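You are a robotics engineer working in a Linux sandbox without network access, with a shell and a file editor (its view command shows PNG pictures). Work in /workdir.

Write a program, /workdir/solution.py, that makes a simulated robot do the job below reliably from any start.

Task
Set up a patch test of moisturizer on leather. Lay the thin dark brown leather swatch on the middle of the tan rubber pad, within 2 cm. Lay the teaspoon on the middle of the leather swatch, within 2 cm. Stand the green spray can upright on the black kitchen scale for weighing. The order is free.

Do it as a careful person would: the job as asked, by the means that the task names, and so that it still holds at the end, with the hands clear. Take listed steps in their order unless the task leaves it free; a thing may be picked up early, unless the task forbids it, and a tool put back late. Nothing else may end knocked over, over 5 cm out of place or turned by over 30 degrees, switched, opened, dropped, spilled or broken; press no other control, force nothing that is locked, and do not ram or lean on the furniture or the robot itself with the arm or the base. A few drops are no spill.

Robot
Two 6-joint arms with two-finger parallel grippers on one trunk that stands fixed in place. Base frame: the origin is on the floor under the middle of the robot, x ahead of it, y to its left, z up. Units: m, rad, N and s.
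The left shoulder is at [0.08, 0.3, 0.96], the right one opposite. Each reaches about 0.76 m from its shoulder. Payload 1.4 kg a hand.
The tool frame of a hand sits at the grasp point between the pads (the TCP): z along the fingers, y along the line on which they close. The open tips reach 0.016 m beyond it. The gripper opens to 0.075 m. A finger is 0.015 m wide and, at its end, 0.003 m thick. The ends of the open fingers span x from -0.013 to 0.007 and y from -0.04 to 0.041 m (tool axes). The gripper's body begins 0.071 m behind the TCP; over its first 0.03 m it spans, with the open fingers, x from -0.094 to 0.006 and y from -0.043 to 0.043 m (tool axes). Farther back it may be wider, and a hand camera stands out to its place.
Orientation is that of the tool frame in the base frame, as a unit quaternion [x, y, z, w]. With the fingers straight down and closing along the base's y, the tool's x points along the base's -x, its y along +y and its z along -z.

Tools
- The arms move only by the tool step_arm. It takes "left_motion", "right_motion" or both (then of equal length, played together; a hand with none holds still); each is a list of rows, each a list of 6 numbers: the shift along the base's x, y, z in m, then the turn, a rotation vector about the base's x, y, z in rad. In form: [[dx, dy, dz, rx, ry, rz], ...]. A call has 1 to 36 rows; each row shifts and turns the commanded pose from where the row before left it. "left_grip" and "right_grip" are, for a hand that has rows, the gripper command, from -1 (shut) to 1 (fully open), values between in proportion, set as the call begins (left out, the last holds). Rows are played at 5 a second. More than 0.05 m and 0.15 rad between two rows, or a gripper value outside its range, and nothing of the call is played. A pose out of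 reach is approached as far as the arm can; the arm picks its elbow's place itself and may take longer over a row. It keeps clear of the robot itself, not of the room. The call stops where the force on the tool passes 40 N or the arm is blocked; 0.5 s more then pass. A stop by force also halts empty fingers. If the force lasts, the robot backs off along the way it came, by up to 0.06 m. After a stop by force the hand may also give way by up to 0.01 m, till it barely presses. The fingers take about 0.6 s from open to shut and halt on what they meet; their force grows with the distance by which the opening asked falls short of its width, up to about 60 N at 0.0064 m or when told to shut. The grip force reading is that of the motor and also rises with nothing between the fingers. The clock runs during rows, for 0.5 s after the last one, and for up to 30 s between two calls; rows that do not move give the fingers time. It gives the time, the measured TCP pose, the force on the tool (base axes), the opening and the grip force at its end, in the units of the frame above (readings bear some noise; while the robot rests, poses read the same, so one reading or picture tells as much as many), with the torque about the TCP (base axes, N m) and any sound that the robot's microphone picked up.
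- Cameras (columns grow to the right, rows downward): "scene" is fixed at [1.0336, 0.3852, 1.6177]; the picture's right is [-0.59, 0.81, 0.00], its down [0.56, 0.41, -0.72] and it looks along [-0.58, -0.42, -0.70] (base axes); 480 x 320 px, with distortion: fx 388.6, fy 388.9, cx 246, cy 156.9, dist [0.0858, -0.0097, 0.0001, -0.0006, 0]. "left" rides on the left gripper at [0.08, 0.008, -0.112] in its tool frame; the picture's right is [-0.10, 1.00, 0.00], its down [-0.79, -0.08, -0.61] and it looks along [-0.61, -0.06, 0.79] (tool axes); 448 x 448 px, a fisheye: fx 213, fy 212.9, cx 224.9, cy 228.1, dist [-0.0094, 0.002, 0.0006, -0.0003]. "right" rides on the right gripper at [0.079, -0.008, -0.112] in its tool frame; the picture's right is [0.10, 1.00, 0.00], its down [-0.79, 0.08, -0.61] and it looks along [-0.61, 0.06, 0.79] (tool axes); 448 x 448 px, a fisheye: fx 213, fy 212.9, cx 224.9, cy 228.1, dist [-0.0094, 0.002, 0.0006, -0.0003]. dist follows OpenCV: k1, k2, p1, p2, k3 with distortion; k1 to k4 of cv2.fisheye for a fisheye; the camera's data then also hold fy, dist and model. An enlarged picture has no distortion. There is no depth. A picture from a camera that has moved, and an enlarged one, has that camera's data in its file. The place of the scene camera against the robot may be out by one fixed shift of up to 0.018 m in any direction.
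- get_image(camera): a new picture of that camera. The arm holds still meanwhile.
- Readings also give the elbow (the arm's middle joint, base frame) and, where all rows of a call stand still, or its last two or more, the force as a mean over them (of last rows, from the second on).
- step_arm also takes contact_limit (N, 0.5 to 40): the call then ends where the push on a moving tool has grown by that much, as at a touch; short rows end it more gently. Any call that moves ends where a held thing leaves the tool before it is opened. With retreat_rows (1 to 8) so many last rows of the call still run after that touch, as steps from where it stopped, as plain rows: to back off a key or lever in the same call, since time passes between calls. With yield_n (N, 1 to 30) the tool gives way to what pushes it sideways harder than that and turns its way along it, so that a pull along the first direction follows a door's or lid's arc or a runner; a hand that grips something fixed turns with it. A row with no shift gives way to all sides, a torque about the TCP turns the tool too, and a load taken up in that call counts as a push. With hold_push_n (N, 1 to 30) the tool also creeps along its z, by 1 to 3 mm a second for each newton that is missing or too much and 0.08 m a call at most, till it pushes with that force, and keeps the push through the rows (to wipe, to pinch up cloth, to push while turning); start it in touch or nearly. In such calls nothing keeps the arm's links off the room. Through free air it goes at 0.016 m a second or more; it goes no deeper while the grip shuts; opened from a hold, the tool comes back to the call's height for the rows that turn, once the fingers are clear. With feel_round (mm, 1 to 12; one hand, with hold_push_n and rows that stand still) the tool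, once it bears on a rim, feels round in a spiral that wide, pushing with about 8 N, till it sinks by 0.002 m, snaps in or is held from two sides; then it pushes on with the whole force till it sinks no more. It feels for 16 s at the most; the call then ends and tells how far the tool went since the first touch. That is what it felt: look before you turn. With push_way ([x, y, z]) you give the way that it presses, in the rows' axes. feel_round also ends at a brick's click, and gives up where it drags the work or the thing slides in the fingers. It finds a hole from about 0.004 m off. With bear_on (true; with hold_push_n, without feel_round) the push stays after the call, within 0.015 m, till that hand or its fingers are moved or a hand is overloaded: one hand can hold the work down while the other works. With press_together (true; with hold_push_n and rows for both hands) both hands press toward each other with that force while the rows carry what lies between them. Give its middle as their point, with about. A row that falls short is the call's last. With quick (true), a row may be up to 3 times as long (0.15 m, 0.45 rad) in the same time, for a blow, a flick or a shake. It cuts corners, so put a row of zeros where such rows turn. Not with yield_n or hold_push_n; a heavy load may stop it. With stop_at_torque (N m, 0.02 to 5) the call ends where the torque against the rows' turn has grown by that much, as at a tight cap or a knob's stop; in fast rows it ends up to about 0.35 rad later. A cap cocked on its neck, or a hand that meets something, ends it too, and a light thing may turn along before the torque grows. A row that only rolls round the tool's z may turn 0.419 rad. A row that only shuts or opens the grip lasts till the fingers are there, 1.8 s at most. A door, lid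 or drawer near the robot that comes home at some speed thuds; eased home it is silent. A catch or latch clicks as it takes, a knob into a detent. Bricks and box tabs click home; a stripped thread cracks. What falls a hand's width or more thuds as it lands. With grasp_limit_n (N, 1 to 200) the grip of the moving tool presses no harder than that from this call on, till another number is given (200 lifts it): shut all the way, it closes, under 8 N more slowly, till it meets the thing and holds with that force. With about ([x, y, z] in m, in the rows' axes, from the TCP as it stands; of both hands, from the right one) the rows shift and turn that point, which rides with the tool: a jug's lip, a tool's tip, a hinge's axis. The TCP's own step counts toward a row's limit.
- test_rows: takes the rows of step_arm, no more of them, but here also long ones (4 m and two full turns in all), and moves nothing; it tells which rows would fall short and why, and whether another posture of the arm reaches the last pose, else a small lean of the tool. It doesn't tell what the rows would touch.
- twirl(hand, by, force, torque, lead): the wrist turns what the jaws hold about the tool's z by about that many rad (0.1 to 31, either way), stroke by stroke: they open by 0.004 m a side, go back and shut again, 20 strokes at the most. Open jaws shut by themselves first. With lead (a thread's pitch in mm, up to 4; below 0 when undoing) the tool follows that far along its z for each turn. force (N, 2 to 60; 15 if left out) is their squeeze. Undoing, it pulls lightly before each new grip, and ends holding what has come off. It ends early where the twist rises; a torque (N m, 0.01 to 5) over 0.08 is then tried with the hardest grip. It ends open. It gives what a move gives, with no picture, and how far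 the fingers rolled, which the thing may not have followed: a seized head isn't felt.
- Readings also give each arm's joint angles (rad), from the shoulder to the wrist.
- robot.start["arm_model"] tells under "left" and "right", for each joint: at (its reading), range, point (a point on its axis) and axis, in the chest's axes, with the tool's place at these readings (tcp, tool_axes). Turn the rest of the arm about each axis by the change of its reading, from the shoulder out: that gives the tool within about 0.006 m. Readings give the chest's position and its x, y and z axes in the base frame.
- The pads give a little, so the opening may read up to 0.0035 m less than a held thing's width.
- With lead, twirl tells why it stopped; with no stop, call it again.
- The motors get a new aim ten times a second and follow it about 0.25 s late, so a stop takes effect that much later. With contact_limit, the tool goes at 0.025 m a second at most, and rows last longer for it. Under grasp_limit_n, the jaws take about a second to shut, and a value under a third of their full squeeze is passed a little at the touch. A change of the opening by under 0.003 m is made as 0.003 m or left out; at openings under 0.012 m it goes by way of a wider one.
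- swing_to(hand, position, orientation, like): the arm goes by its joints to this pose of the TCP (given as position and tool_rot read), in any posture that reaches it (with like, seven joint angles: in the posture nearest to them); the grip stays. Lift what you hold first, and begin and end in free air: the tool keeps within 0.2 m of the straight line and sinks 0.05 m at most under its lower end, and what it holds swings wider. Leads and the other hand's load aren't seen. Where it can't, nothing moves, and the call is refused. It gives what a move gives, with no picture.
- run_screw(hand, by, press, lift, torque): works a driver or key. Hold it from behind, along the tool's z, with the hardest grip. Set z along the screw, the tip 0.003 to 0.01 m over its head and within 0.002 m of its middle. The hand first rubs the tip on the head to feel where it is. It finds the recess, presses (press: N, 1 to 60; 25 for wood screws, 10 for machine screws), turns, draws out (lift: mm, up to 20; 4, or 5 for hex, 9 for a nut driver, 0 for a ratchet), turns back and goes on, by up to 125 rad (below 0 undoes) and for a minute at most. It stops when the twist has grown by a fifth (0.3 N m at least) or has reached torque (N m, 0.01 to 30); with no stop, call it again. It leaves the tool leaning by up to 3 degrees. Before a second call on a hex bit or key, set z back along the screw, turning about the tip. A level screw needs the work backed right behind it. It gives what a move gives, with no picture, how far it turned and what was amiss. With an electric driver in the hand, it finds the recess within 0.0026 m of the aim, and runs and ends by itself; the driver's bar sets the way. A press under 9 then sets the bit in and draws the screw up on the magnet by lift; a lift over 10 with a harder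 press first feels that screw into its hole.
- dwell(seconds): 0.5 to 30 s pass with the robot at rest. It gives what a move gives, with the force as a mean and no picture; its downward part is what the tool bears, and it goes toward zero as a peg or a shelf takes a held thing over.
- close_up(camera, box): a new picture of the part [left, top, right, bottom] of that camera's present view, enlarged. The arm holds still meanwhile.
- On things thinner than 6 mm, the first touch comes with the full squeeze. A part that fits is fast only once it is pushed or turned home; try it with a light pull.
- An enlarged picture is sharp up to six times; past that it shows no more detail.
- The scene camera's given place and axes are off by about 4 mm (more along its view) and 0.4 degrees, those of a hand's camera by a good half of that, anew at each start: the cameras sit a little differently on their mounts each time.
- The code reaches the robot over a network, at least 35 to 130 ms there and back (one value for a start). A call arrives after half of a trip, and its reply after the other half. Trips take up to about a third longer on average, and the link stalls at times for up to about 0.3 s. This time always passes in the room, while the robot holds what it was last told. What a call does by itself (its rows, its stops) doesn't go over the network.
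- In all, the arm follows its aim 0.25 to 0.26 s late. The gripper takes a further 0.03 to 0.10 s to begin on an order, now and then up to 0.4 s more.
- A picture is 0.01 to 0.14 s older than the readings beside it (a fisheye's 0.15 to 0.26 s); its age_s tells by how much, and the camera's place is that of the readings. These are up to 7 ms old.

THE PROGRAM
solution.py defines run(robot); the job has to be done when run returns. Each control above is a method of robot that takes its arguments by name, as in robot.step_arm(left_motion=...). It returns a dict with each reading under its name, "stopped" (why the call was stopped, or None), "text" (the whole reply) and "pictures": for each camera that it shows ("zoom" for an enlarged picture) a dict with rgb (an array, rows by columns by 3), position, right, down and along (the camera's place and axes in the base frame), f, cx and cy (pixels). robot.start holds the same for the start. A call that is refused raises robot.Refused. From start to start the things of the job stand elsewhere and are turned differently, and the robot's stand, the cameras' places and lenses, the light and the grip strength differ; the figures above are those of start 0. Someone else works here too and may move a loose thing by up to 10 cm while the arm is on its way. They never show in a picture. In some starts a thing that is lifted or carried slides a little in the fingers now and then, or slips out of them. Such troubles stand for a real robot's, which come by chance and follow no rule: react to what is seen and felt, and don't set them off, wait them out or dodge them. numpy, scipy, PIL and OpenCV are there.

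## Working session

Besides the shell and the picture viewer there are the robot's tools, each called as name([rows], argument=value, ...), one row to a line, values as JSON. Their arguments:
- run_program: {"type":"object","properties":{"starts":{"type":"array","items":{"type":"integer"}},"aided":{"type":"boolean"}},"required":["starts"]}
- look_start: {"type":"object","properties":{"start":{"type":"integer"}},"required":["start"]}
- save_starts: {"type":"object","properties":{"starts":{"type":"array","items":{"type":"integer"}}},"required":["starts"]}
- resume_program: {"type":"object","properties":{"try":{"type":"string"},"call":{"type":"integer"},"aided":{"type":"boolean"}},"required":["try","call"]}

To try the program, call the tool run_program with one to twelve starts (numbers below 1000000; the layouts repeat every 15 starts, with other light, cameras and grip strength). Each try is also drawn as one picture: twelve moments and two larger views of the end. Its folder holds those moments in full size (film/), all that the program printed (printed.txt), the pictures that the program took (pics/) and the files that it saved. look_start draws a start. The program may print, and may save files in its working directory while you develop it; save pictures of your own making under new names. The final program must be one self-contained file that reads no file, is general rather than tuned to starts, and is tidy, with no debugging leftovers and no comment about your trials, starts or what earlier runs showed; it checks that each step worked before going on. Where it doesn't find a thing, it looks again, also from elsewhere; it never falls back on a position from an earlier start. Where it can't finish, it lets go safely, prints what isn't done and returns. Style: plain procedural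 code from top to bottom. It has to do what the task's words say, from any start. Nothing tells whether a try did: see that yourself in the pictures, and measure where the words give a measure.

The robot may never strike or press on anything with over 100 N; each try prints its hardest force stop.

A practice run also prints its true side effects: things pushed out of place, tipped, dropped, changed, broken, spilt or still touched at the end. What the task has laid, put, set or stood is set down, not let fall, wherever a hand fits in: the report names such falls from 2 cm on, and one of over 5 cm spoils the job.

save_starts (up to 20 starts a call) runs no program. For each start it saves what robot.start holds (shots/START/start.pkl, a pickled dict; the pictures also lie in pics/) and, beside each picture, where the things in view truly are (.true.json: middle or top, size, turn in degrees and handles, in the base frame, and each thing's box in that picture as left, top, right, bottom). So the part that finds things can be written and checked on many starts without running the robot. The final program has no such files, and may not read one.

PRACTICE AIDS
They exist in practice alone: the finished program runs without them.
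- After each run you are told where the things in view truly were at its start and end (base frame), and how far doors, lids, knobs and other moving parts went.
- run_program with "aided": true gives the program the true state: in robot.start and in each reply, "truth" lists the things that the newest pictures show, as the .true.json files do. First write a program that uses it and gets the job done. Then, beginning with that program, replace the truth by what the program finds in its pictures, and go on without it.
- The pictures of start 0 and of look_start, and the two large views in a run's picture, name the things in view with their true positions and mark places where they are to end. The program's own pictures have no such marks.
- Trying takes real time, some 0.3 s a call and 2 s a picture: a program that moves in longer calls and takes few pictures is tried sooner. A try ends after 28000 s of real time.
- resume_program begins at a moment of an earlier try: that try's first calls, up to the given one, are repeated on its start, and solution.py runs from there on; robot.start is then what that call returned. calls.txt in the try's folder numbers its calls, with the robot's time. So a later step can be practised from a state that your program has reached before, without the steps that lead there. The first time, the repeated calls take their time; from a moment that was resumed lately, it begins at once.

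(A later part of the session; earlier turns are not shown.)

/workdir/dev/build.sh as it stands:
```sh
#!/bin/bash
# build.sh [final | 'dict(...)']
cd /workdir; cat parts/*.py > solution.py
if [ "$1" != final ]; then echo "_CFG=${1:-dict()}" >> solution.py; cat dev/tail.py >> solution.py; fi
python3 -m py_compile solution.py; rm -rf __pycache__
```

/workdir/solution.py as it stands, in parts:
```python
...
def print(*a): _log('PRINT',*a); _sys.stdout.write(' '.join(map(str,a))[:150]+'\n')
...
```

```bash
cd /workdir && cat parts/60_steps.py
```

```text
# ---------------------------------------------------------------- the steps

def grip(robot, hand, kind, force=200):
    """Shut the fingers, and check by their opening that they hold the thing."""
    play(robot, hand, [], opening=0, still=7, grasp_limit_n=force)
    if not WIDTH[kind][0] < gap(hand) < WIDTH[kind][1]:
        raise Setback(f"the {hand} hand has missed the {kind}")
    load[hand] = (kind, join(inverse(tool(hand)), world[kind]))


def lower(robot, hand, pose, beyond=0.02):
    """Go down to a pose in small steps, or up to so far beyond it, until the tool or its load is felt to rest."""
    start, heights = tool(hand)[0] - pose[0], []
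    for _ in range(45):
        now = tool(hand)
        height = now[0][2] - pose[0][2]
        heights.append(height)
        stalled = sum(before - height < 0.003 for before in heights[:-1])
        if stalled >= (3 if height < 0.008 else 8):
            return
        if height < -beyond:
            break
        step = 0.008 if height > 0.025 else 0.004
        aim = pose[0] + start * np.clip((height - step - 0.008) / max(start[2] - 0.008, 0.001), 0, 1)
        play(robot, hand, [moved(now, at_height(aim - now[0], 0) * (0.7 if height > 0.004 else 0) - step * UP)])
    raise Setback(f"the {hand} hand feels nothing to rest on")


def withdraw(robot, hand):
    """Take an empty hand away from what it worked on."""
    for back in (0.065, 0.045, 0.025):
        pose = backed(tool(hand), back, 0.02)
        if room(hand, [pose], obstacles(hand, SHAPE), gap(hand)) > 0.005:
            return move(robot, hand, pose, step=0.012, within=0.02)


def let_go(robot, hand, opening):
    kind, in_hand = load.pop(hand)
    world[kind] = join(tool(hand), in_hand)
    fallen.discard(kind)
    play(robot, hand, [], opening=opening, still=3)
    withdraw(robot, hand)


def take_swatch(robot, hand, hold):
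    """Take the swatch by its faces, where it overhangs the pot."""
    pose = join(world["swatch"], hold)
    travel(robot, hand, backed(pose, 0.06, 0.05), opening=0)
    confirm(robot, "swatch")
    locate_hand(robot, hand, "swatch")
    move(robot, hand, backed(pose, 0.05), opening=0.06)
    confirm(robot, "swatch")
    move(robot, hand, pose, step=0.01, within=0.002)
    confirm(robot, "swatch")
    grip(robot, hand, "swatch")


def lay_swatch(robot, hand):
    """Set the swatch's far edge on the pad, ease the near edge down, and draw the fingers out."""
    yaw = plan_swatch_laying(hand, load[hand][1])[1]
    travel(robot, hand, moved(swatch_laying(load[hand][1], yaw)[0], 0.045 * UP))
    confirm(robot, "pad")
    locate_hand(robot, hand, "pad")
    for height in (0.015, 0):
        see_load(robot, hand, "scene", (0.01, 0.01, 0.001, 0.02, 0.02, 0.1))
        leaning, low, out = swatch_laying(load[hand][1], yaw)
        move(robot, hand, moved(leaning, height * UP), step=0.008)
        confirm(robot, "pad")
    world["swatch"] = swatch_laid(load.pop(hand)[1], yaw)
    move(robot, hand, low, step=0.005, within=0.006, opening=0.024)
    move(robot, hand, out, step=0.008, within=0.012)
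    move(robot, hand, moved(out, 0.06 * UP), within=0.02)


def slide_swatch(robot, goal):
    """Slide the lying swatch toward a goal with the fingertips."""
    hand, pose, stroke = plan_swatch_slide(goal)
    travel(robot, hand, backed(pose, 0.03, 0.03), opening=0)
    locate_hand(robot, hand, "swatch")
    move(robot, hand, moved(pose, 0.022 * UP), step=0.008, within=0.005)
    landing = pose[0] + TIP * pose[1][:, 2]
    if landing[2] < TABLE + 0.001 and outside("pad", world["swatch"][0]) < -0.005:
        move(robot, hand, moved(pose, 0.007 * UP), step=0.008, within=0.003)
    else:
        lower(robot, hand, pose)
    if abs(tool(hand)[0][2] - pose[0][2] - 0.003) < 0.009:
        if outside("swatch", landing) < 0:
            play(robot, hand, straight(tool(hand), moved(tool(hand), -0.025 * UP), 0.01))
        start, asked = tool(hand)[0], np.zeros(3)
        for _ in range(10):
            rest = at_height(pose[0] + stroke - tool(hand)[0], 0)
            if rest @ stroke < 0.003 * np.linalg.norm(stroke) or apart(asked, tool(hand)[0] - start) > 0.07:
                break
            rest *= min(0.8, 0.03 / np.linalg.norm(rest))
            play(robot, hand, straight(tool(hand), moved(tool(hand), rest), 0.006))
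            asked += rest
        # The arm is sprung by as much as it trails; that is taken back before the fingers lift.
        play(robot, hand, straight(tool(hand), moved(tool(hand), at_height(tool(hand)[0] - start - asked, 0)), 0.015))
    move(robot, hand, moved(tool(hand), 0.035 * UP), within=0.015)


def take_can(robot, hand, hold):
    """Take the can round its body, below its button and collar."""
    pose = join(world["can"], hold)
    travel(robot, hand, moved(can_nearing(hand, pose, 0.1), (0 if lying(world["can"]) else 0.02) * UP), opening=OPEN)
    locate_hand(robot, hand, "can")
    move(robot, hand, can_nearing(hand, pose, 0.055))
    locate_hand(robot, hand, "can", 0.4)
    move(robot, hand, can_nearing(hand, pose, 0.045))
    move(robot, hand, pose, step=0.01)
    locate_hand(robot, hand, "can", 0.2)
    if apart(tool(hand)[0], pose[0]) > 0.004:
        move(robot, hand, pose, step=0.01)
    grip(robot, hand, "can")


def rest_can(robot, hand):
    """Stand a can that has slid down in the fingers on the nearest clear place."""
    axes = load[hand][1][1]
    load[hand] = ("can", (-np.interp(gap(hand), (0.03, 0.04, 0.051), (0.21, 0.177, 0.125)) * axes[:, 2], axes))
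    see_load(robot, hand, hand, (0.008, 0.008, 0.012, 0.15, 0.15, 0))
    see_load(robot, hand, "scene", (0.006, 0.006, 0.003, 0.06, 0.06, 0))
    pose = join(plan_can_rest(hand, load[hand][1]), inverse(load[hand][1]))
    if apart(pose[0], tool(hand)[0]) > 0.02:
        move(robot, hand, moved(tool(hand), 0.025 * UP), step=0.008, within=0.01)
        height = max(pose[0][2] + 0.02, tool(hand)[0][2])
        move(robot, hand, (at_height(pose[0], height), pose[1]), step=0.008, within=0.01)
    play(robot, hand, straight(tool(hand), (at_height(pose[0], tool(hand)[0][2]), pose[1]), 0.008))
    lower(robot, hand, pose, 0.05)
    let_go(robot, hand, OPEN)


def relay_can(robot, hand):
    """Lay a toppled can where it can be gripped in a way that lets it be stood."""
    pose = join(plan_can_relay(hand, load[hand][1])[1], inverse(load[hand][1]))
    travel(robot, hand, moved(pose, 0.04 * UP), within=0.012)
    lower(robot, hand, pose, 0.04)
    let_go(robot, hand, OPEN)


def stand_can(robot, hand):
    """Stand the can on the pan, as near to its middle as the arm reaches safely."""
    stood = plan_can_standing(hand, load[hand][1], tool(hand), leans=(0, 2.5 * DEG, 4.5 * DEG))[1]
    travel(robot, hand, over_scale(hand, join(stood, inverse(load[hand][1]))), within=0.02)
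    confirm(robot, "scale")
    see_load(robot, hand, hand, (0.004, 0.004, 0.01, 0.06, 0.06, 0))
    see_load(robot, hand, "scene", (0.006, 0.006, 0.002, 0.02, 0.02, 0))
    pose = join(stood, inverse(load[hand][1]))
    if room(hand, [pose], obstacles(hand, ("can", "scale")), OPEN) < 0:
        raise Setback("the can has shifted in the fingers")
    play(robot, hand, straight(tool(hand), (tool(hand)[0], pose[1]), 0.008))
    lower(robot, hand, pose)
    confirm(robot, "scale")
    let_go(robot, hand, OPEN)


def take_spoon(robot, hand, hold):
    """Pinch the arch of the spoon's handle, with the fingertips down on the ground."""
    travel(robot, hand, backed(join(world["spoon"], hold), 0.03, 0.03), opening=0.045)
    locate_hand(robot, hand, "spoon")
    # The handle rolls if one finger meets it early, and the fingertips stick once they touch down.
    for attempt in range(3):
        move(robot, hand, moved(join(world["spoon"], hold), 0.022 * UP), step=0.008, within=0.005, opening=0.028)
        seen_from = tool(hand)
        locate_hand(robot, hand, "spoon", 0.4)
        aside = (-between_fingers(hand, seen_from) * np.array([0, 1, 0]), np.eye(3))
        lower(robot, hand, join(join(world["spoon"], hold), aside))
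        play(robot, hand, [moved(tool(hand), 0.008 * UP)])
        locate_hand(robot, hand, "spoon", 0.2)
        if abs(join(inverse(join(world["spoon"], hold)), tool(hand))[0][1] - aside[0][1]) < 0.0017 + 0.0005 * attempt:
            break
    grip(robot, hand, "spoon", 25)
    missed.clear()


def lay_spoon(robot, hand):
    """Lower the spoon onto the middle of the swatch until it rests."""
    see_load(robot, hand, hand, (0.004, 0.004, 0.002, 0.06, 0.06, 0.06))
    axes = plan_spoon_laying(hand, load[hand][1], tool(hand)[1], np.arange(-8, 9, 4) * DEG)[1]
    travel(robot, hand, moved(spoon_laying(load[hand][1], axes), 0.035 * UP))
    locate_hand(robot, hand, "swatch")
    see_load(robot, hand, hand, (0.004, 0.004, 0.002, 0.06, 0.06, 0.06))
    lower(robot, hand, spoon_laying(load[hand][1], axes))
    let_go(robot, hand, 0.024)


def carry(robot, hand, put):
    """Lift the held thing and put it in its place. Where that fails again and again, put it back."""
    taken = tool(hand)
    for attempt in range(7):
        try:
            if hangs_by_neck(hand):
                return rest_can(robot, hand)
            move(robot, hand, moved(tool(hand), (0.02 if attempt else 0.04) * UP), within=0.03 if attempt else 0.008)
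            if attempt > 1:
                travel(robot, hand, moved(taken, 0.04 * UP), within=0.02)
            if attempt > 4:
                lower(robot, hand, taken)
                return let_go(robot, hand, min(gap(hand) + 0.04, OPEN))
            if attempt:
                survey(robot)
            return put(robot, hand)
        except (Setback, robot.Refused, ValueError, LookupError) as trouble:
            if hand not in load:
                raise
            print(trouble)


def bring(robot, plan, take, put):
    """Take a thing and put it in its place. The hand ends empty, whatever happens."""
    hand, hold = plan
    try:
        take(robot, hand, hold)
        carry(robot, hand, put)
    except (Setback, robot.Refused) as trouble:
        print(trouble)
        play(robot, hand, [], opening=min(gap(hand) + 0.024, OPEN), still=3)
        withdraw(robot, hand)
        bias[hand] = (np.zeros(3), np.eye(3))
    if hand in load:
        try:
            lower(robot, hand, moved(tool(hand), (TABLE - join(tool(hand), load[hand][1])[0][2]) * UP), 0.06)
        finally:
            let_go(robot, hand, min(gap(hand) + 0.04, OPEN))


def do_step(robot, kind):
    if kind == "spoon":
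        try:
            plan = plan_spoon_grip()
        except Setback:
            missed.append(world["spoon"])
            raise
        bring(robot, plan, take_spoon, lay_spoon)
    elif kind == "can":
        try:
            plan, put = plan_can_grip(), stand_can
        except Setback:
            if not lying(world["can"]):
                raise
            plan, put = plan_can_fetch(), relay_can
        bring(robot, plan, take_can, put)
    elif raised(world["swatch"]):
        bring(robot, plan_swatch_grip(), take_swatch, lay_swatch)
    else:
        slide_swatch(robot, world["pad"][0])


# ---------------------------------------------------------------- the job

PLACE = {"swatch": "pad", "can": "scale", "spoon": "swatch"}


def in_place(kind):
    """Whether a thing was last seen where it belongs. What has fallen there is set down anew, if it can be gripped."""
    if kind in fallen and kind != "swatch":
        return False
    if kind == "can":
        return not lying(world["can"]) and on_pan(world["can"][0], 0.058)
    return apart(world[kind][0], world[PLACE[kind]][0]) < 0.014 and world[kind][0][2] < TABLE + 0.03


def begin(robot):
    for record in (reading, world, table, load, fallen, latest, missed):
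        record.clear()
    reading.update(robot.start)
    latest["scene"] = robot.start["pictures"]["scene"]
    bias.update({hand: (np.zeros(3), np.eye(3)) for hand in BASE})


def clear_arms(robot):
    for hand in BASE:
        if tool(hand)[0][2] < 0.97:
            move(robot, hand, (at_height(tool(hand)[0], 1.0), tool(hand)[1]), step=0.03, within=0.02)
        park(robot, hand)


def run(robot):
    """Round by round: clear the arms away, look at everything, and do the first step that is not seen to be done."""
    begin(robot)
    undone, tries, misses = list(PLACE), dict.fromkeys(PLACE, 0), dict.fromkeys(SHAPE, 0)
    for _ in range(28):
        try:
            clear_arms(robot)
            unseen = [kind for kind in survey(robot) if misses[kind] > 1 or not search(robot, kind)]
            for kind in unseen:
                misses[kind] += 1
            seen = [kind for kind in PLACE if kind not in unseen and PLACE[kind] not in unseen]
            undone = [kind for kind in PLACE if kind not in seen or not in_place(kind)]
            ready = [kind for kind in undone if kind in seen and tries[kind] < 10 and PLACE[kind] not in undone]
            if not ready and all(misses[kind] > 1 for kind in unseen):
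                break
            if ready:
                tries[ready[0]] += 1
                do_step(robot, ready[0])
        except (Setback, robot.Refused, ValueError, LookupError) as trouble:
            print(trouble)
    if undone:
        print("Not done:", ", ".join(f"the {kind} on the {PLACE[kind]}" for kind in undone))
```

```bash
cd /workdir && dev/build.sh final && wc -l solution.py && awk 'length>125' solution.py | wc -l; grep -nE "_CFG|_log|truth|open\(|pickle|start [0-9]" solution.py; python3 - <<'E'
import ast,re
s=open('solution.py').read()
t=ast.parse(s)
names=[]
for n in t.body:
    if isinstance(n,(ast.FunctionDef,ast.ClassDef)): names.append(n.name)
    elif isinstance(n,ast.Assign):
        for tg in n.targets:
            names+= [e.id for e in ast.walk(tg) if isinstance(e,ast.Name)]
print([n for n in names if len(re.findall(r'\b'+n+r'\b',s))<2])
E
cp solution.py dev/final_v5.py
```

```text
1619 solution.py
0
['run']
```

run_program(starts=[812,813,814,815,816,817,818,819,820,821,822,823])

```text
start 812: the program ran to its end; ended at 211 s after 169 calls; force stops 0; side effects: none; picture: runs/055_start812/film.png
truly, at the start (base frame, m): dry leather swatch middle [0.46, -0.12, 1.01], turned -90.0 degrees; silicone swatch pad middle [0.466, 0.029, 0.92], turned 97.0 degrees; teaspoon middle [0.442, 0.189, 0.921], turned 0.0 degrees; aloe moisturizer spray middle [0.473, -0.283, 1.009], turned -141.0 degrees; kitchen scale pan top [0.68, -0.135, 0.932], turned 0.0 degrees; aloe spray collar middle [0.473, -0.283, 1.111], turned to 0.0 degrees (shut 0.0, open 35.0); aloe spray button middle [0.473, -0.283, 1.126], slid to -0.0 (shut 0.0, open 0.004); envelope middle [0.695, 0.335, 0.914], its own corners [[0.605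, 0.43, 0.914], [0.687, 0.204, 0.917], [0.785, 0.24, 0.917], [0.703, 0.466, 0.914]], 100% lying open; cotton bud pot middle [0.46, -0.12, 0.961], turned -90.0 degrees
truly, at the end (base frame, m): dry leather swatch middle [0.471, 0.034, 0.927], turned -73.0 degrees; silicone swatch pad middle [0.466, 0.029, 0.92], turned 97.0 degrees; teaspoon middle [0.459, 0.032, 0.935], turned -27.0 degrees; aloe moisturizer spray middle [0.683, -0.136, 1.027], turned -128.0 degrees; kitchen scale pan top [0.68, -0.135, 0.932], turned 0.0 degrees; cotton bud pot middle [0.46, -0.12, 0.962], turned -90.0 degrees; envelope middle [0.695, 0.335, 0.914], its own corners [[0.605, 0.43, 0.914], [0.687, 0.204, 0.917], [0.785, 0.24, 0.917], [0.703, 0.466, 0.914]], 100% lying open; aloe spray collar middle [0.683, -0.136, 1.129], turned to 0.0 degrees (shut 0.0, open 35.0); aloe spray button middle [0.683, -0.136, 1.144], slid to -0.0 (shut 0.0, open 0.004)
truly, parts that move: aloe spray collar turns from 0 (shut) to 35 (open) degrees: 0 at the start, 0 to 0 on the way, 0 at the end; aloe spray button slides from 0 (shut) to 4 (open) mm: -0 at the start, -0 to -0 on the way, -0 at the end; kitchen scale tare button slides from 0 (shut) to 2 (open) mm: -0 at the start, -0 to -0 on the way, -0 at the end
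the left hand does not see the spoon where it should be

start 813: the program ran to its end; ended at 171 s after 121 calls; force stops 0; side effects: none; picture: runs/055_start813/film.png
truly, at the start (base frame, m): dry leather swatch middle [0.61, -0.07, 1.01], turned -90.0 degrees; silicone swatch pad middle [0.54, 0.117, 0.92], turned -82.0 degrees; teaspoon middle [0.561, 0.407, 0.921], turned 0.0 degrees; aloe moisturizer spray middle [0.561, -0.272, 1.009], turned 38.0 degrees; kitchen scale pan top [0.751, -0.032, 0.932], turned 0.0 degrees; aloe spray collar middle [0.561, -0.272, 1.111], turned to 0.0 degrees (shut 0.0, open 35.0); aloe spray button middle [0.561, -0.272, 1.126], slid to -0.0 (shut 0.0, open 0.004); cotton bud pot middle [0.61, -0.07, 0.961], turned -90.0 degrees
truly, at the end (base frame, m): dry leather swatch middle [0.54, 0.114, 0.927], turned -79.0 degrees; silicone swatch pad middle [0.54, 0.117, 0.92], turned -82.0 degrees; teaspoon middle [0.55, 0.111, 0.935], turned -21.0 degrees; aloe moisturizer spray middle [0.74, -0.067, 1.027], turned 78.0 degrees; kitchen scale pan top [0.751, -0.032, 0.932], turned 0.0 degrees; cotton bud pot middle [0.61, -0.07, 0.962], turned -90.0 degrees
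truly, parts that move: aloe spray collar turns from 0 (shut) to 35 (open) degrees: 0 at the start, 0 to 0 on the way, 0 at the end; aloe spray button slides from 0 (shut) to 4 (open) mm: -0 at the start, -0 to -0 on the way, -0 at the end; kitchen scale tare button slides from 0 (shut) to 2 (open) mm: -0 at the start, -0 to -0 on the way, -0 at the end

start 814: the program ran to its end; ended at 164 s after 123 calls; force stops 0; side effects: none; picture: runs/055_start814/film.png
truly, at the start (base frame, m): dry leather swatch middle [0.46, -0.12, 1.01], turned -90.0 degrees; silicone swatch pad middle [0.429, 0.117, 0.92], turned -73.0 degrees; teaspoon middle [0.523, 0.321, 0.921], turned 0.0 degrees; aloe moisturizer spray middle [0.449, -0.313, 1.009], turned -124.0 degrees; kitchen scale pan top [0.68, -0.105, 0.932], turned 0.0 degrees; aloe spray collar middle [0.449, -0.313, 1.111], turned to 0.0 degrees (shut 0.0, open 35.0); aloe spray button middle [0.449, -0.313, 1.126], slid to -0.0 (shut 0.0, open 0.004); envelope middle [0.695, 0.335, 0.914], its own corners [[0.605, 0.43, 0.914], [0.687, 0.204, 0.917], [0.785, 0.24, 0.917], [0.703, 0.466, 0.914]], 100% lying open; cotton bud pot middle [0.46, -0.12, 0.961], turned -90.0 degrees
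truly, at the end (base frame, m): dry leather swatch middle [0.43, 0.119, 0.927], turned -90.0 degrees; silicone swatch pad middle [0.429, 0.117, 0.92], turned -73.0 degrees; teaspoon middle [0.431, 0.12, 0.935], turned -9.0 degrees; aloe moisturizer spray middle [0.689, -0.103, 1.027], turned -96.0 degrees; kitchen scale pan top [0.68, -0.105, 0.932], turned 0.0 degrees; cotton bud pot middle [0.46, -0.12, 0.962], turned -90.0 degrees; envelope middle [0.695, 0.335, 0.914], its own corners [[0.605, 0.43, 0.914], [0.687, 0.204, 0.917], [0.785, 0.24, 0.917], [0.703, 0.466, 0.914]], 100% lying open
truly, parts that move: aloe spray collar turns from 0 (shut) to 35 (open) degrees: 0 at the start, 0 to 0 on the way, 0 at the end; aloe spray button slides from 0 (shut) to 4 (open) mm: -0 at the start, -0 to -0 on the way, -0 at the end; kitchen scale tare button slides from 0 (shut) to 2 (open) mm: -0 at the start, -0 to -0 on the way, -0 at the end

start 815: the program ran to its end; ended at 155 s after 122 calls; force stops 0; side effects: none; picture: runs/055_start815/film.png
truly, at the start (base frame, m): dry leather swatch middle [0.46, -0.12, 1.01], turned -90.0 degrees; silicone swatch pad middle [0.384, 0.105, 0.92], turned -99.0 degrees; teaspoon middle [0.438, 0.38, 0.921], turned 0.0 degrees; aloe moisturizer spray middle [0.522, -0.343, 1.009], turned -174.0 degrees; kitchen scale pan top [0.646, -0.082, 0.932], turned 0.0 degrees; aloe spray collar middle [0.522, -0.343, 1.111], turned to 0.0 degrees (shut 0.0, open 35.0); aloe spray button middle [0.522, -0.343, 1.126], slid to -0.0 (shut 0.0, open 0.004); envelope middle [0.695, 0.335, 0.914], its own corners [[0.605, 0.43, 0.914], [0.687, 0.204, 0.917], [0.785, 0.24, 0.917], [0.703, 0.466, 0.914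]], 100% lying open; cotton bud pot middle [0.46, -0.12, 0.961], turned -90.0 degrees
truly, at the end (base frame, m): dry leather swatch middle [0.385, 0.107, 0.927], turned -95.0 degrees; silicone swatch pad middle [0.384, 0.105, 0.92], turned -99.0 degrees; teaspoon middle [0.389, 0.102, 0.935], turned -29.0 degrees; aloe moisturizer spray middle [0.651, -0.08, 1.027], turned -133.0 degrees; kitchen scale pan top [0.646, -0.082, 0.932], turned 0.0 degrees; cotton bud pot middle [0.46, -0.12, 0.962], turned -90.0 degrees; envelope middle [0.695, 0.335, 0.914], its own corners [[0.605, 0.43, 0.914], [0.687, 0.204, 0.917], [0.785, 0.24, 0.917], [0.703, 0.466, 0.914]], 100% lying open; aloe spray collar middle [0.651, -0.08, 1.129], turned to 0.0 degrees (shut 0.0, open 35.0); aloe spray button middle [0.651, -0.08, 1.144], slid to -0.0 (shut 0.0, open 0.004)
truly, parts that move: aloe spray collar turns from 0 (shut) to 35 (open) degrees: 0 at the start, 0 to 0 on the way, 0 at the end; aloe spray button slides from 0 (shut) to 4 (open) mm: -0 at the start, -0 to -0 on the way, -0 at the end; kitchen scale tare button slides from 0 (shut) to 2 (open) mm: -0 at the start, -0 to -0 on the way, -0 at the end

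start 816: the program ran to its end; ended at 288 s after 213 calls; force stops 0; side effects: none; picture: runs/055_start816/film.png
truly, at the start (base frame, m): dry leather swatch middle [0.46, -0.12, 1.01], turned -90.0 degrees; silicone swatch pad middle [0.438, 0.092, 0.92], turned 22.0 degrees; teaspoon middle [0.449, 0.321, 0.921], turned 0.0 degrees; aloe moisturizer spray middle [0.462, -0.291, 1.009], turned 63.0 degrees; kitchen scale pan top [0.714, -0.082, 0.932], turned 0.0 degrees; aloe spray collar middle [0.462, -0.291, 1.111], turned to 0.0 degrees (shut 0.0, open 35.0); aloe spray button middle [0.462, -0.291, 1.126], slid to -0.0 (shut 0.0, open 0.004); cotton bud pot middle [0.46, -0.12, 0.961], turned -90.0 degrees
truly, at the end (base frame, m): dry leather swatch middle [0.441, 0.099, 0.927], turned -83.0 degrees; silicone swatch pad middle [0.438, 0.092, 0.92], turned 22.0 degrees; teaspoon middle [0.445, 0.102, 0.935], turned -18.0 degrees; aloe moisturizer spray middle [0.714, -0.085, 1.027], turned 83.0 degrees; kitchen scale pan top [0.714, -0.082, 0.932], turned 0.0 degrees; cotton bud pot middle [0.46, -0.12, 0.962], turned -90.0 degrees; envelope middle [0.695, 0.335, 0.914], its own corners [[0.605, 0.43, 0.914], [0.687, 0.204, 0.917], [0.785, 0.24, 0.917], [0.703, 0.466, 0.914]], 100% lying open
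truly, parts that move: aloe spray collar turns from 0 (shut) to 35 (open) degrees: 0 at the start, 0 to 0 on the way, 0 at the end; aloe spray button slides from 0 (shut) to 4 (open) mm: -0 at the start, -0 to -0 on the way, -0 at the end; kitchen scale tare button slides from 0 (shut) to 2 (open) mm: -0 at the start, -0 to -0 on the way, -0 at the end
the can has slid down in the fingers
the right hand has missed the can
the can has slid down in the fingers
the right hand has missed the can

start 817: the program ran to its end; ended at 169 s after 122 calls; force stops 0; side effects: none; picture: runs/055_start817/film.png
truly, at the start (base frame, m): dry leather swatch middle [0.61, -0.27, 1.01], turned -90.0 degrees; silicone swatch pad middle [0.549, -0.07, 0.92], turned 80.0 degrees; teaspoon middle [0.561, 0.15, 0.921], turned 0.0 degrees; aloe moisturizer spray middle [0.612, -0.43, 1.009], turned 142.0 degrees; kitchen scale pan top [0.83, -0.186, 0.932], turned 0.0 degrees; cotton bud pot middle [0.61, -0.27, 0.961], turned -90.0 degrees; aloe spray collar middle [0.612, -0.43, 1.111], turned to 0.0 degrees (shut 0.0, open 35.0); aloe spray button middle [0.612, -0.43, 1.126], slid to -0.0 (shut 0.0, open 0.004); kitchen scale middle [0.83, -0.204, 0.923], turned 0.0 degrees
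truly, at the end (base frame, m): dry leather swatch middle [0.553, -0.066, 0.927], turned -81.0 degrees; silicone swatch pad middle [0.549, -0.07, 0.92], turned 80.0 degrees; teaspoon middle [0.559, -0.07, 0.935], turned -20.0 degrees; aloe moisturizer spray middle [0.788, -0.193, 1.027], turned 161.0 degrees; kitchen scale pan top [0.83, -0.186, 0.932], turned 0.0 degrees; cotton bud pot middle [0.61, -0.27, 0.962], turned -90.0 degrees
truly, parts that move: aloe spray collar turns from 0 (shut) to 35 (open) degrees: 0 at the start, 0 to 0 on the way, 0 at the end; aloe spray button slides from 0 (shut) to 4 (open) mm: -0 at the start, -0 to -0 on the way, -0 at the end; kitchen scale tare button slides from 0 (shut) to 2 (open) mm: -0 at the start, -0 to -0 on the way, -0 at the end

start 818: the program ran to its end; ended at 222 s after 177 calls; force stops 0; side effects: none; picture: runs/055_start818/film.png
truly, at the start (base frame, m): dry leather swatch middle [0.61, -0.17, 1.01], turned -90.0 degrees; silicone swatch pad middle [0.558, 0.035, 0.92], turned 111.0 degrees; teaspoon middle [0.609, 0.298, 0.921], turned 0.0 degrees; aloe moisturizer spray middle [0.57, -0.382, 1.009], turned 98.0 degrees; kitchen scale pan top [0.83, -0.163, 0.932], turned 0.0 degrees; cotton bud pot middle [0.61, -0.17, 0.961], turned -90.0 degrees; aloe spray collar middle [0.57, -0.382, 1.111], turned to 0.0 degrees (shut 0.0, open 35.0); aloe spray button middle [0.57, -0.382, 1.126], slid to -0.0 (shut 0.0, open 0.004); kitchen scale middle [0.83, -0.181, 0.923], turned 0.0 degrees; envelope middle [0.845, 0.285, 0.914], its own corners [[0.755, 0.38, 0.914], [0.837, 0.154, 0.917], [0.935, 0.19, 0.917], [0.853, 0.416, 0.914]], 100% lying open
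truly, at the end (base frame, m): dry leather swatch middle [0.558, 0.032, 0.927], turned -63.0 degrees; silicone swatch pad middle [0.558, 0.035, 0.92], turned 111.0 degrees; teaspoon middle [0.557, 0.031, 0.935], turned 33.0 degrees; aloe moisturizer spray middle [0.798, -0.178, 1.027], turned 132.0 degrees; kitchen scale pan top [0.83, -0.163, 0.932], turned 0.0 degrees; cotton bud pot middle [0.61, -0.17, 0.962], turned -90.0 degrees
truly, parts that move: aloe spray collar turns from 0 (shut) to 35 (open) degrees: 0 at the start, 0 to 0 on the way, 0 at the end; aloe spray button slides from 0 (shut) to 4 (open) mm: -0 at the start, -0 to -0 on the way, -0 at the end; kitchen scale tare button slides from 0 (shut) to 2 (open) mm: -0 at the start, -0 to -0 on the way, -0 at the end
the spoon has slipped out of the left hand

start 819: the program ran to its end; ended at 203 s after 144 calls; force stops 0; side effects: none; picture: runs/055_start819/film.png
truly, at the start (base frame, m): dry leather swatch middle [0.51, -0.07, 1.01], turned -90.0 degrees; silicone swatch pad middle [0.512, 0.235, 0.92], turned -67.0 degrees; teaspoon middle [0.44, 0.449, 0.921], turned 0.0 degrees; aloe moisturizer spray middle [0.569, -0.302, 1.009], turned -76.0 degrees; kitchen scale pan top [0.73, 0.011, 0.932], turned 0.0 degrees; aloe spray collar middle [0.569, -0.302, 1.111], turned to 0.0 degrees (shut 0.0, open 35.0); aloe spray button middle [0.569, -0.302, 1.126], slid to -0.0 (shut 0.0, open 0.004); cotton bud pot middle [0.51, -0.07, 0.961], turned -90.0 degrees
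truly, at the end (base frame, m): dry leather swatch middle [0.511, 0.234, 0.927], turned -69.0 degrees; silicone swatch pad middle [0.512, 0.235, 0.92], turned -67.0 degrees; teaspoon middle [0.512, 0.239, 0.935], turned -7.0 degrees; aloe moisturizer spray middle [0.733, -0.005, 1.027], turned -36.0 degrees; kitchen scale pan top [0.73, 0.011, 0.932], turned 0.0 degrees; cotton bud pot middle [0.51, -0.07, 0.962], turned -90.0 degrees
truly, parts that move: aloe spray collar turns from 0 (shut) to 35 (open) degrees: 0 at the start, 0 to 0 on the way, 0 at the end; aloe spray button slides from 0 (shut) to 4 (open) mm: -0 at the start, -0 to -0 on the way, -0 at the end; kitchen scale tare button slides from 0 (shut) to 2 (open) mm: -0 at the start, -0 to -0 on the way, -0 at the end

start 820: the program ran to its end; ended at 195 s after 183 calls; force stops 0; side effects: none; picture: runs/055_start820/film.png
truly, at the start (base frame, m): dry leather swatch middle [0.61, -0.07, 1.01], turned -90.0 degrees; silicone swatch pad middle [0.528, 0.122, 0.92], turned 93.0 degrees; teaspoon middle [0.522, 0.234, 0.921], turned 0.0 degrees; aloe moisturizer spray middle [0.688, -0.257, 1.009], turned 15.0 degrees; kitchen scale pan top [0.764, -0.032, 0.932], turned 0.0 degrees; cotton bud pot middle [0.61, -0.07, 0.961], turned -90.0 degrees; aloe spray collar middle [0.688, -0.257, 1.111], turned to 0.0 degrees (shut 0.0, open 35.0); aloe spray button middle [0.688, -0.257, 1.126], slid to -0.0 (shut 0.0, open 0.004); kitchen scale middle [0.764, -0.05, 0.923], turned 0.0 degrees
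truly, at the end (base frame, m): dry leather swatch middle [0.53, 0.127, 0.927], turned -91.0 degrees; silicone swatch pad middle [0.528, 0.122, 0.92], turned 93.0 degrees; teaspoon middle [0.532, 0.126, 0.935], turned -10.0 degrees; aloe moisturizer spray middle [0.753, -0.043, 1.027], turned 54.0 degrees; kitchen scale pan top [0.764, -0.032, 0.932], turned 0.0 degrees; cotton bud pot middle [0.61, -0.07, 0.962], turned -90.0 degrees
truly, parts that move: aloe spray collar turns from 0 (shut) to 35 (open) degrees: 0 at the start, 0 to 0 on the way, 0 at the end; aloe spray button slides from 0 (shut) to 4 (open) mm: -0 at the start, -0 to -0 on the way, -0 at the end; kitchen scale tare button slides from 0 (shut) to 2 (open) mm: -0 at the start, -0 to -0 on the way, -0 at the end

start 821: the program ran to its end; ended at 170 s after 130 calls; force stops 0; side effects: none; picture: runs/055_start821/film.png
truly, at the start (base frame, m): dry leather swatch middle [0.61, -0.17, 1.01], turned -90.0 degrees; silicone swatch pad middle [0.552, 0.13, 0.92], turned 92.0 degrees; teaspoon middle [0.526, 0.309, 0.921], turned 0.0 degrees; aloe moisturizer spray middle [0.559, -0.279, 1.009], turned 1.0 degrees; kitchen scale pan top [0.796, -0.132, 0.932], turned 0.0 degrees; cotton bud pot middle [0.61, -0.17, 0.961], turned -90.0 degrees; aloe spray collar middle [0.559, -0.279, 1.111], turned to 0.0 degrees (shut 0.0, open 35.0); aloe spray button middle [0.559, -0.279, 1.126], slid to -0.0 (shut 0.0, open 0.004); envelope middle [0.845, 0.285, 0.914], its own corners [[0.755, 0.38, 0.914], [0.837, 0.154, 0.917], [0.935, 0.19, 0.917], [0.853, 0.416, 0.914]], 100% lying open
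truly, at the end (base frame, m): dry leather swatch middle [0.554, 0.128, 0.927], turned -81.0 degrees; silicone swatch pad middle [0.552, 0.13, 0.92], turned 92.0 degrees; teaspoon middle [0.558, 0.125, 0.935], turned -19.0 degrees; aloe moisturizer spray middle [0.783, -0.154, 1.027], turned 34.0 degrees; kitchen scale pan top [0.796, -0.132, 0.932], turned 0.0 degrees; cotton bud pot middle [0.61, -0.17, 0.962], turned -90.0 degrees
truly, parts that move: aloe spray collar turns from 0 (shut) to 35 (open) degrees: 0 at the start, 0 to 0 on the way, 0 at the end; aloe spray button slides from 0 (shut) to 4 (open) mm: -0 at the start, -0 to -0 on the way, -0 at the end; kitchen scale tare button slides from 0 (shut) to 2 (open) mm: -0 at the start, -0 to -0 on the way, -0 at the end

start 822: the program ran to its end; ended at 189 s after 141 calls; force stops 0; side effects: none; picture: runs/055_start822/film.png
truly, at the start (base frame, m): dry leather swatch middle [0.61, -0.07, 1.01], turned -90.0 degrees; silicone swatch pad middle [0.54, 0.207, 0.92], turned 152.0 degrees; teaspoon middle [0.588, 0.42, 0.921], turned 0.0 degrees; aloe moisturizer spray middle [0.646, -0.329, 1.009], turned 152.0 degrees; kitchen scale pan top [0.761, -0.032, 0.932], turned 0.0 degrees; cotton bud pot middle [0.61, -0.07, 0.961], turned -90.0 degrees; aloe spray collar middle [0.646, -0.329, 1.111], turned to 0.0 degrees (shut 0.0, open 35.0); aloe spray button middle [0.646, -0.329, 1.126], slid to -0.0 (shut 0.0, open 0.004); kitchen scale middle [0.761, -0.05, 0.923], turned 0.0 degrees
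truly, at the end (base frame, m): dry leather swatch middle [0.54, 0.21, 0.927], turned -55.0 degrees; silicone swatch pad middle [0.54, 0.207, 0.92], turned 152.0 degrees; teaspoon middle [0.545, 0.211, 0.935], turned 12.0 degrees; aloe moisturizer spray middle [0.751, -0.046, 1.027], turned -168.0 degrees; kitchen scale pan top [0.761, -0.032, 0.932], turned 0.0 degrees; cotton bud pot middle [0.61, -0.07, 0.962], turned -90.0 degrees
truly, parts that move: aloe spray collar turns from 0 (shut) to 35 (open) degrees: 0 at the start, 0 to 0 on the way, 0 at the end; aloe spray button slides from 0 (shut) to 4 (open) mm: -0 at the start, -0 to -0 on the way, -0 at the end; kitchen scale tare button slides from 0 (shut) to 2 (open) mm: -0 at the start, -0 to -0 on the way, -0 at the end
the left hand does not see the spoon where it should be

start 823: the program ran to its end; ended at 162 s after 127 calls; force stops 0; side effects: none; picture: runs/055_start823/film.png
truly, at the start (base frame, m): dry leather swatch middle [0.46, -0.07, 1.01], turned -90.0 degrees; silicone swatch pad middle [0.455, 0.137, 0.92], turned 102.0 degrees; teaspoon middle [0.459, 0.371, 0.921], turned 0.0 degrees; aloe moisturizer spray middle [0.41, -0.192, 1.009], turned -149.0 degrees; kitchen scale pan top [0.68, -0.065, 0.932], turned 0.0 degrees; aloe spray collar middle [0.41, -0.192, 1.111], turned to 0.0 degrees (shut 0.0, open 35.0); aloe spray button middle [0.41, -0.192, 1.126], slid to -0.0 (shut 0.0, open 0.004); cotton bud pot middle [0.46, -0.07, 0.961], turned -90.0 degrees; envelope middle [0.695, 0.385, 0.914], its own corners [[0.605, 0.48, 0.914], [0.687, 0.254, 0.917], [0.785, 0.29, 0.917], [0.703, 0.516, 0.914]], 100% lying open
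truly, at the end (base frame, m): dry leather swatch middle [0.455, 0.13, 0.927], turned -53.0 degrees; silicone swatch pad middle [0.455, 0.137, 0.92], turned 101.0 degrees; teaspoon middle [0.456, 0.13, 0.935], turned -9.0 degrees; aloe moisturizer spray middle [0.682, -0.067, 1.028], turned -139.0 degrees; kitchen scale pan top [0.68, -0.065, 0.932], turned 0.0 degrees; cotton bud pot middle [0.46, -0.07, 0.962], turned -90.0 degrees; envelope middle [0.695, 0.385, 0.914], its own corners [[0.605, 0.48, 0.914], [0.687, 0.254, 0.917], [0.785, 0.29, 0.917], [0.703, 0.516, 0.914]], 100% lying open
truly, parts that move: aloe spray collar turns from 0 (shut) to 35 (open) degrees: 0 at the start, 0 to 0 on the way, 0 at the end; aloe spray button slides from 0 (shut) to 4 (open) mm: -0 at the start, -0 to -0 on the way, -0 at the end; kitchen scale tare button slides from 0 (shut) to 2 (open) mm: -0 at the start, -0 to -0 on the way, -0 at the end
```

```bash
cd /workdir && python3 - <<'E'
import numpy as np
R={812:((.471,.034),(.466,.029),(.459,.032),(.683,-.136),(.68,-.135)),
813:((.54,.114),(.54,.117),(.55,.111),(.74,-.067),(.751,-.032)),
814:((.43,.119),(.429,.117),(.431,.12),(.689,-.103),(.68,-.105)),
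815:((.385,.107),(.384,.105),(.389,.102),(.651,-.08),(.646,-.082)),
816:((.441,.099),(.438,.092),(.445,.102),(.714,-.085),(.714,-.082)),
817:((.553,-.066),(.549,-.07),(.559,-.07),(.788,-.193),(.83,-.186)),
818:((.558,.032),(.558,.035),(.557,.031),(.798,-.178),(.83,-.163)),
819:((.511,.234),(.512,.235),(.512,.239),(.733,-.005),(.73,.011)),
820:((.53,.127),(.528,.122),(.532,.126),(.753,-.043),(.764,-.032)),
821:((.554,.128),(.552,.13),(.558,.125),(.783,-.154),(.796,-.132)),
822:((.54,.21),(.54,.207),(.545,.211),(.751,-.046),(.761,-.032)),
823:((.455,.13),(.455,.137),(.456,.13),(.682,-.067),(.68,-.065))}
d=lambda a,b:round(1000*np.hypot(a[0]-b[0],a[1]-b[1]))
for k,(sw,pad,sp,can,pan) in R.items(): print(k,'swatch',d(sw,pad),'spoon',d(sp,sw),'can',d(can,pan))
E
ls runs/055_start816; sed -n 1,6p runs/055_start816/calls.txt | cut -c1-300
```

```text
812 swatch 7 spoon 12 can 3
813 swatch 3 spoon 10 can 37
814 swatch 2 spoon 1 can 9
815 swatch 2 spoon 6 can 5
816 swatch 8 spoon 5 can 3
817 swatch 6 spoon 7 can 43
818 swatch 3 spoon 1 can 35
819 swatch 1 spoon 5 can 16
820 swatch 5 spoon 2 can 16
821 swatch 3 spoon 5 can 26
822 swatch 3 spoon 5 can 17
823 swatch 7 spoon 1 can 3
calls.txt
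film
film.png
pics
printed.txt
solution.py
1 2.2 s step_arm
2 4.4 s step_arm
3 4.4 s get_image
4 5.9 s close_up
5 7.6 s close_up
6 10.0 s close_up
```

View /workdir/runs/055_start816/film.png

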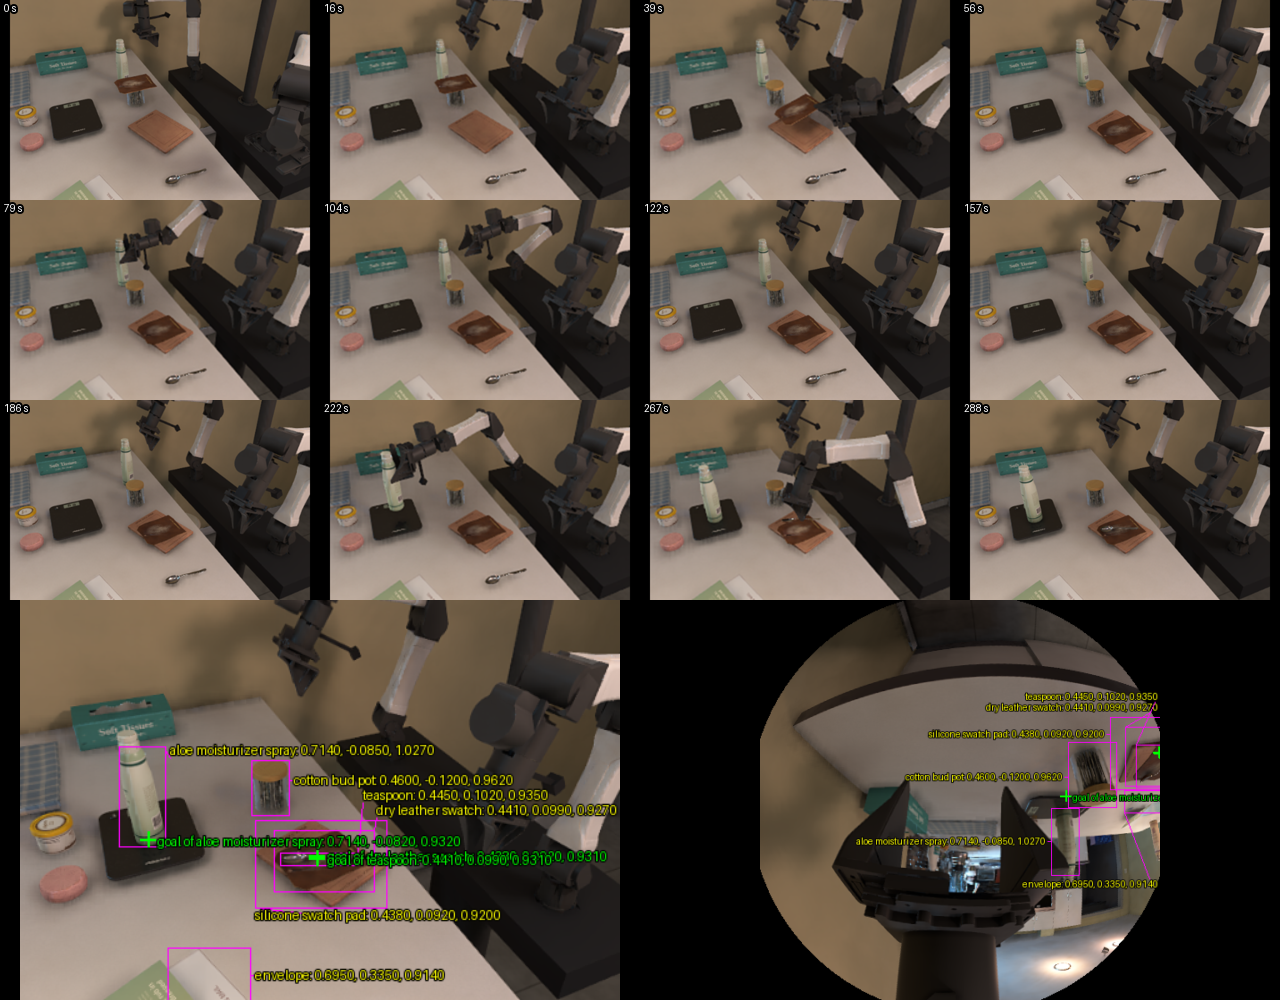

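View /workdir/runs/055_start818/film.png

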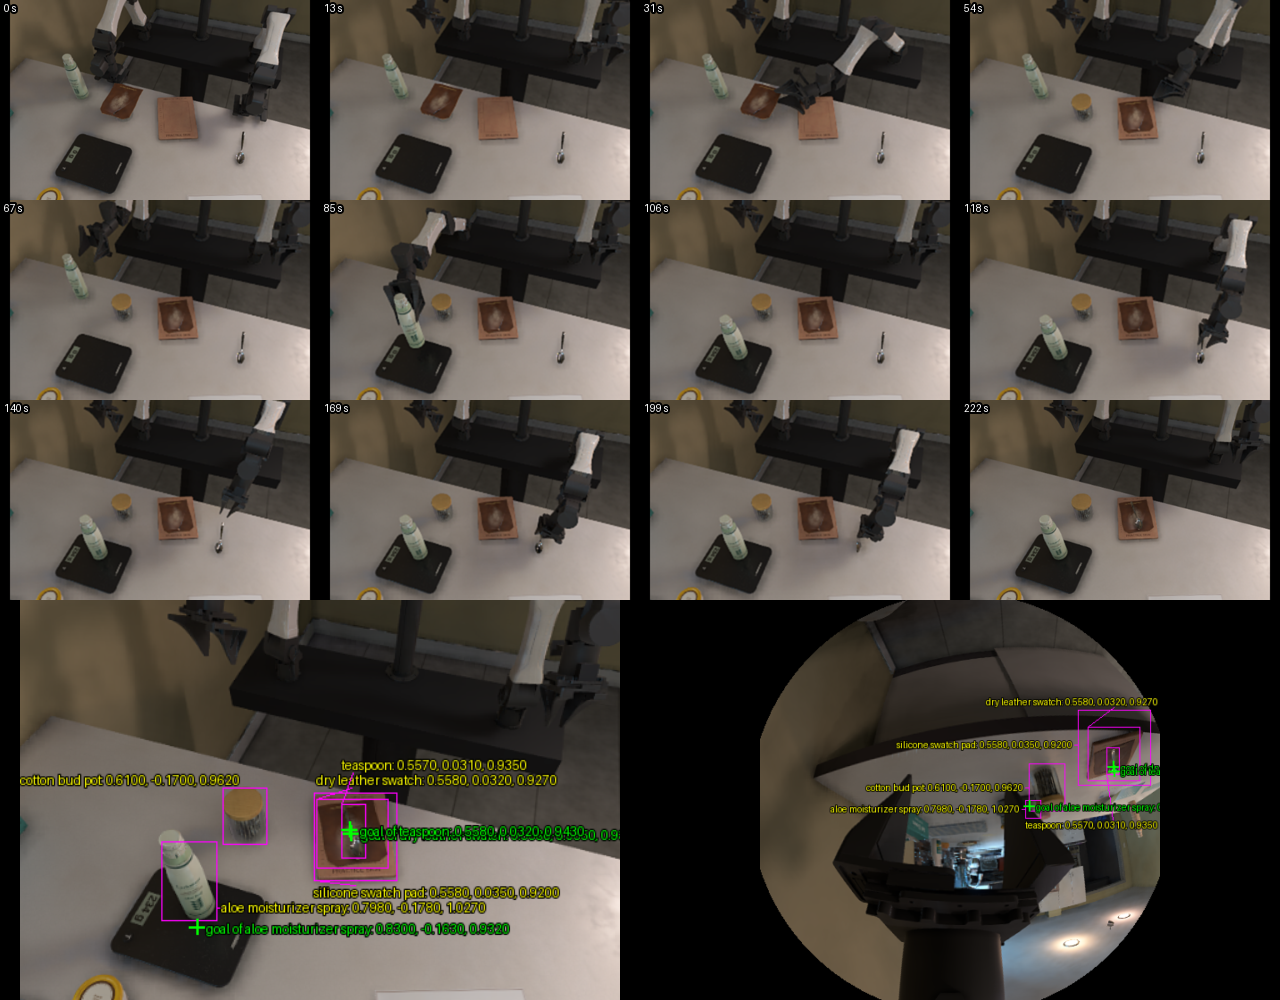

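```bash
cd /workdir && cat runs/055_start816/printed.txt; sed -n 36,130p runs/055_start816/calls.txt | awk '{printf "%s:%s:%s ",$1,$2,substr($4,1,1)}'; echo; dev/build.sh "dict(stop=('spoon',))"; cat dev/job.sh
```

```text
the can has slid down in the fingers
the right hand has missed the can
the can has slid down in the fingers
the right hand has missed the can
36:56.0:c 37:56.3:c 38:56.6:c 39:57.1:c 40:57.5:c 41:67.1:s 42:67.1:g 43:69.2:s 44:70.2:s 45:71.2:s 46:71.2:g 47:72.6:s 48:73.6:s 49:75.3:s 50:76.3:s 51:76.4:g 52:79.3:s 53:81.2:s 54:81.2:g 55:81.5:c 56:83.1:s 57:84.1:s 58:85.0:s 59:86.0:s 60:87.3:s 61:89.3:s 62:92.7:s 63:92.8:g 64:92.9:c 65:93.2:c 66:93.4:c 67:93.8:c 68:94.1:c 69:104.1:s 70:104.2:g 71:106.5:s 72:107.5:s 73:107.5:g 74:109.3:s 75:110.2:s 76:112.0:s 77:113.0:s 78:113.0:g 79:115.7:s 80:117.0:s 81:119.0:s 82:122.2:s 83:122.3:g 84:122.4:c 85:122.6:c 86:122.9:c 87:123.4:c 88:123.7:c 89:134.5:s 90:134.5:g 91:136.7:s 92:137.7:s 93:137.7:g 94:139.2:s 95:140.9:s 96:141.0:g 97:144.0:s 98:145.5:s 99:145.6:g 100:145.9:c 101:147.3:s 102:148.3:s 103:149.2:s 104:150.2:s 105:151.6:s 106:153.5:s 107:157.0:s 108:157.0:g 109:157.1:c 110:157.4:c 111:157.6:c 112:158.2:c 113:158.4:c 114:168.8:s 115:168.9:g 116:171.2:s 117:172.2:s 118:172.2:g 119:174.0:s 120:175.8:s 121:176.7:s 122:176.8:g 123:179.5:s 124:180.9:s 125:182.8:s 126:185.9:s 127:186.0:g 128:186.1:c 129:186.3:c 130:186.6:c 
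#!/bin/bash
# job.sh RUN n-th job, max lines, kinds whose truth is shown
awk -v k=$2 '/^JOB/{n++} n==k' /workdir/runs/$1/log.txt | grep -v "survey>\|park>\|confirm>" | awk -v t="${4:-can}" '!/TRUE/ || $2 ~ t' | sed 's/ z=[0-9.]*//; s/ t[0-9.]* / /; s/take_[a-z]*>//; s/stand_can>//; s/lay_[a-z]*>//; s/; the commanded.*//' | cut -c1-${5:-135} | head -${3:-60}
```

run_program(starts=[816], aided=true)

```text
start 816: the program ran to its end; ended at 112 s after 88 calls; force stops 0; side effects: none; picture: runs/056_start816/film.png
truly, at the start (base frame, m): dry leather swatch middle [0.46, -0.12, 1.01], turned -90.0 degrees; silicone swatch pad middle [0.438, 0.092, 0.92], turned 22.0 degrees; teaspoon middle [0.449, 0.321, 0.921], turned 0.0 degrees; aloe moisturizer spray middle [0.462, -0.291, 1.009], turned 63.0 degrees; kitchen scale pan top [0.714, -0.082, 0.932], turned 0.0 degrees; aloe spray collar middle [0.462, -0.291, 1.111], turned to 0.0 degrees (shut 0.0, open 35.0); aloe spray button middle [0.462, -0.291, 1.126], slid to -0.0 (shut 0.0, open 0.004); cotton bud pot middle [0.46, -0.12, 0.961], turned -90.0 degrees
truly, at the end (base frame, m): dry leather swatch middle [0.439, 0.097, 0.927], turned -82.0 degrees; silicone swatch pad middle [0.438, 0.092, 0.92], turned 22.0 degrees; teaspoon middle [0.449, 0.321, 0.921], turned 0.0 degrees; aloe moisturizer spray middle [0.714, -0.088, 1.027], turned 80.0 degrees; kitchen scale pan top [0.714, -0.082, 0.932], turned 0.0 degrees; cotton bud pot middle [0.46, -0.12, 0.962], turned -90.0 degrees; envelope middle [0.695, 0.335, 0.914], its own corners [[0.605, 0.43, 0.914], [0.687, 0.204, 0.917], [0.785, 0.24, 0.917], [0.703, 0.466, 0.914]], 100% lying open
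truly, parts that move: aloe spray collar turns from 0 (shut) to 35 (open) degrees: 0 at the start, 0 to 0 on the way, 0 at the end; aloe spray button slides from 0 (shut) to 4 (open) mm: -0 at the start, -0 to -0 on the way, -0 at the end; kitchen scale tare button slides from 0 (shut) to 2 (open) mm: -0 at the start, -0 to -0 on the way, -0 at the end
```

```bash
cd /workdir && cat > solution.py <<'E'
import numpy as np
def run(robot):
    s=robot.start
    print('gap',s['right_finger_gap'],'force',s['right_finger_force'],'pos',s['right_position'],'rot',s['right_tool_rot'],'F',s['right_wrist_force'])
    robot.get_image(camera='right')
    robot.close_up(camera='scene',box=[140,30,260,150])
    r=robot.step_arm(right_motion=[[0.0]*6]*5)
    print('gap later',r['right_finger_gap'],r['right_finger_force'])
E
```

```text
(no output)
```

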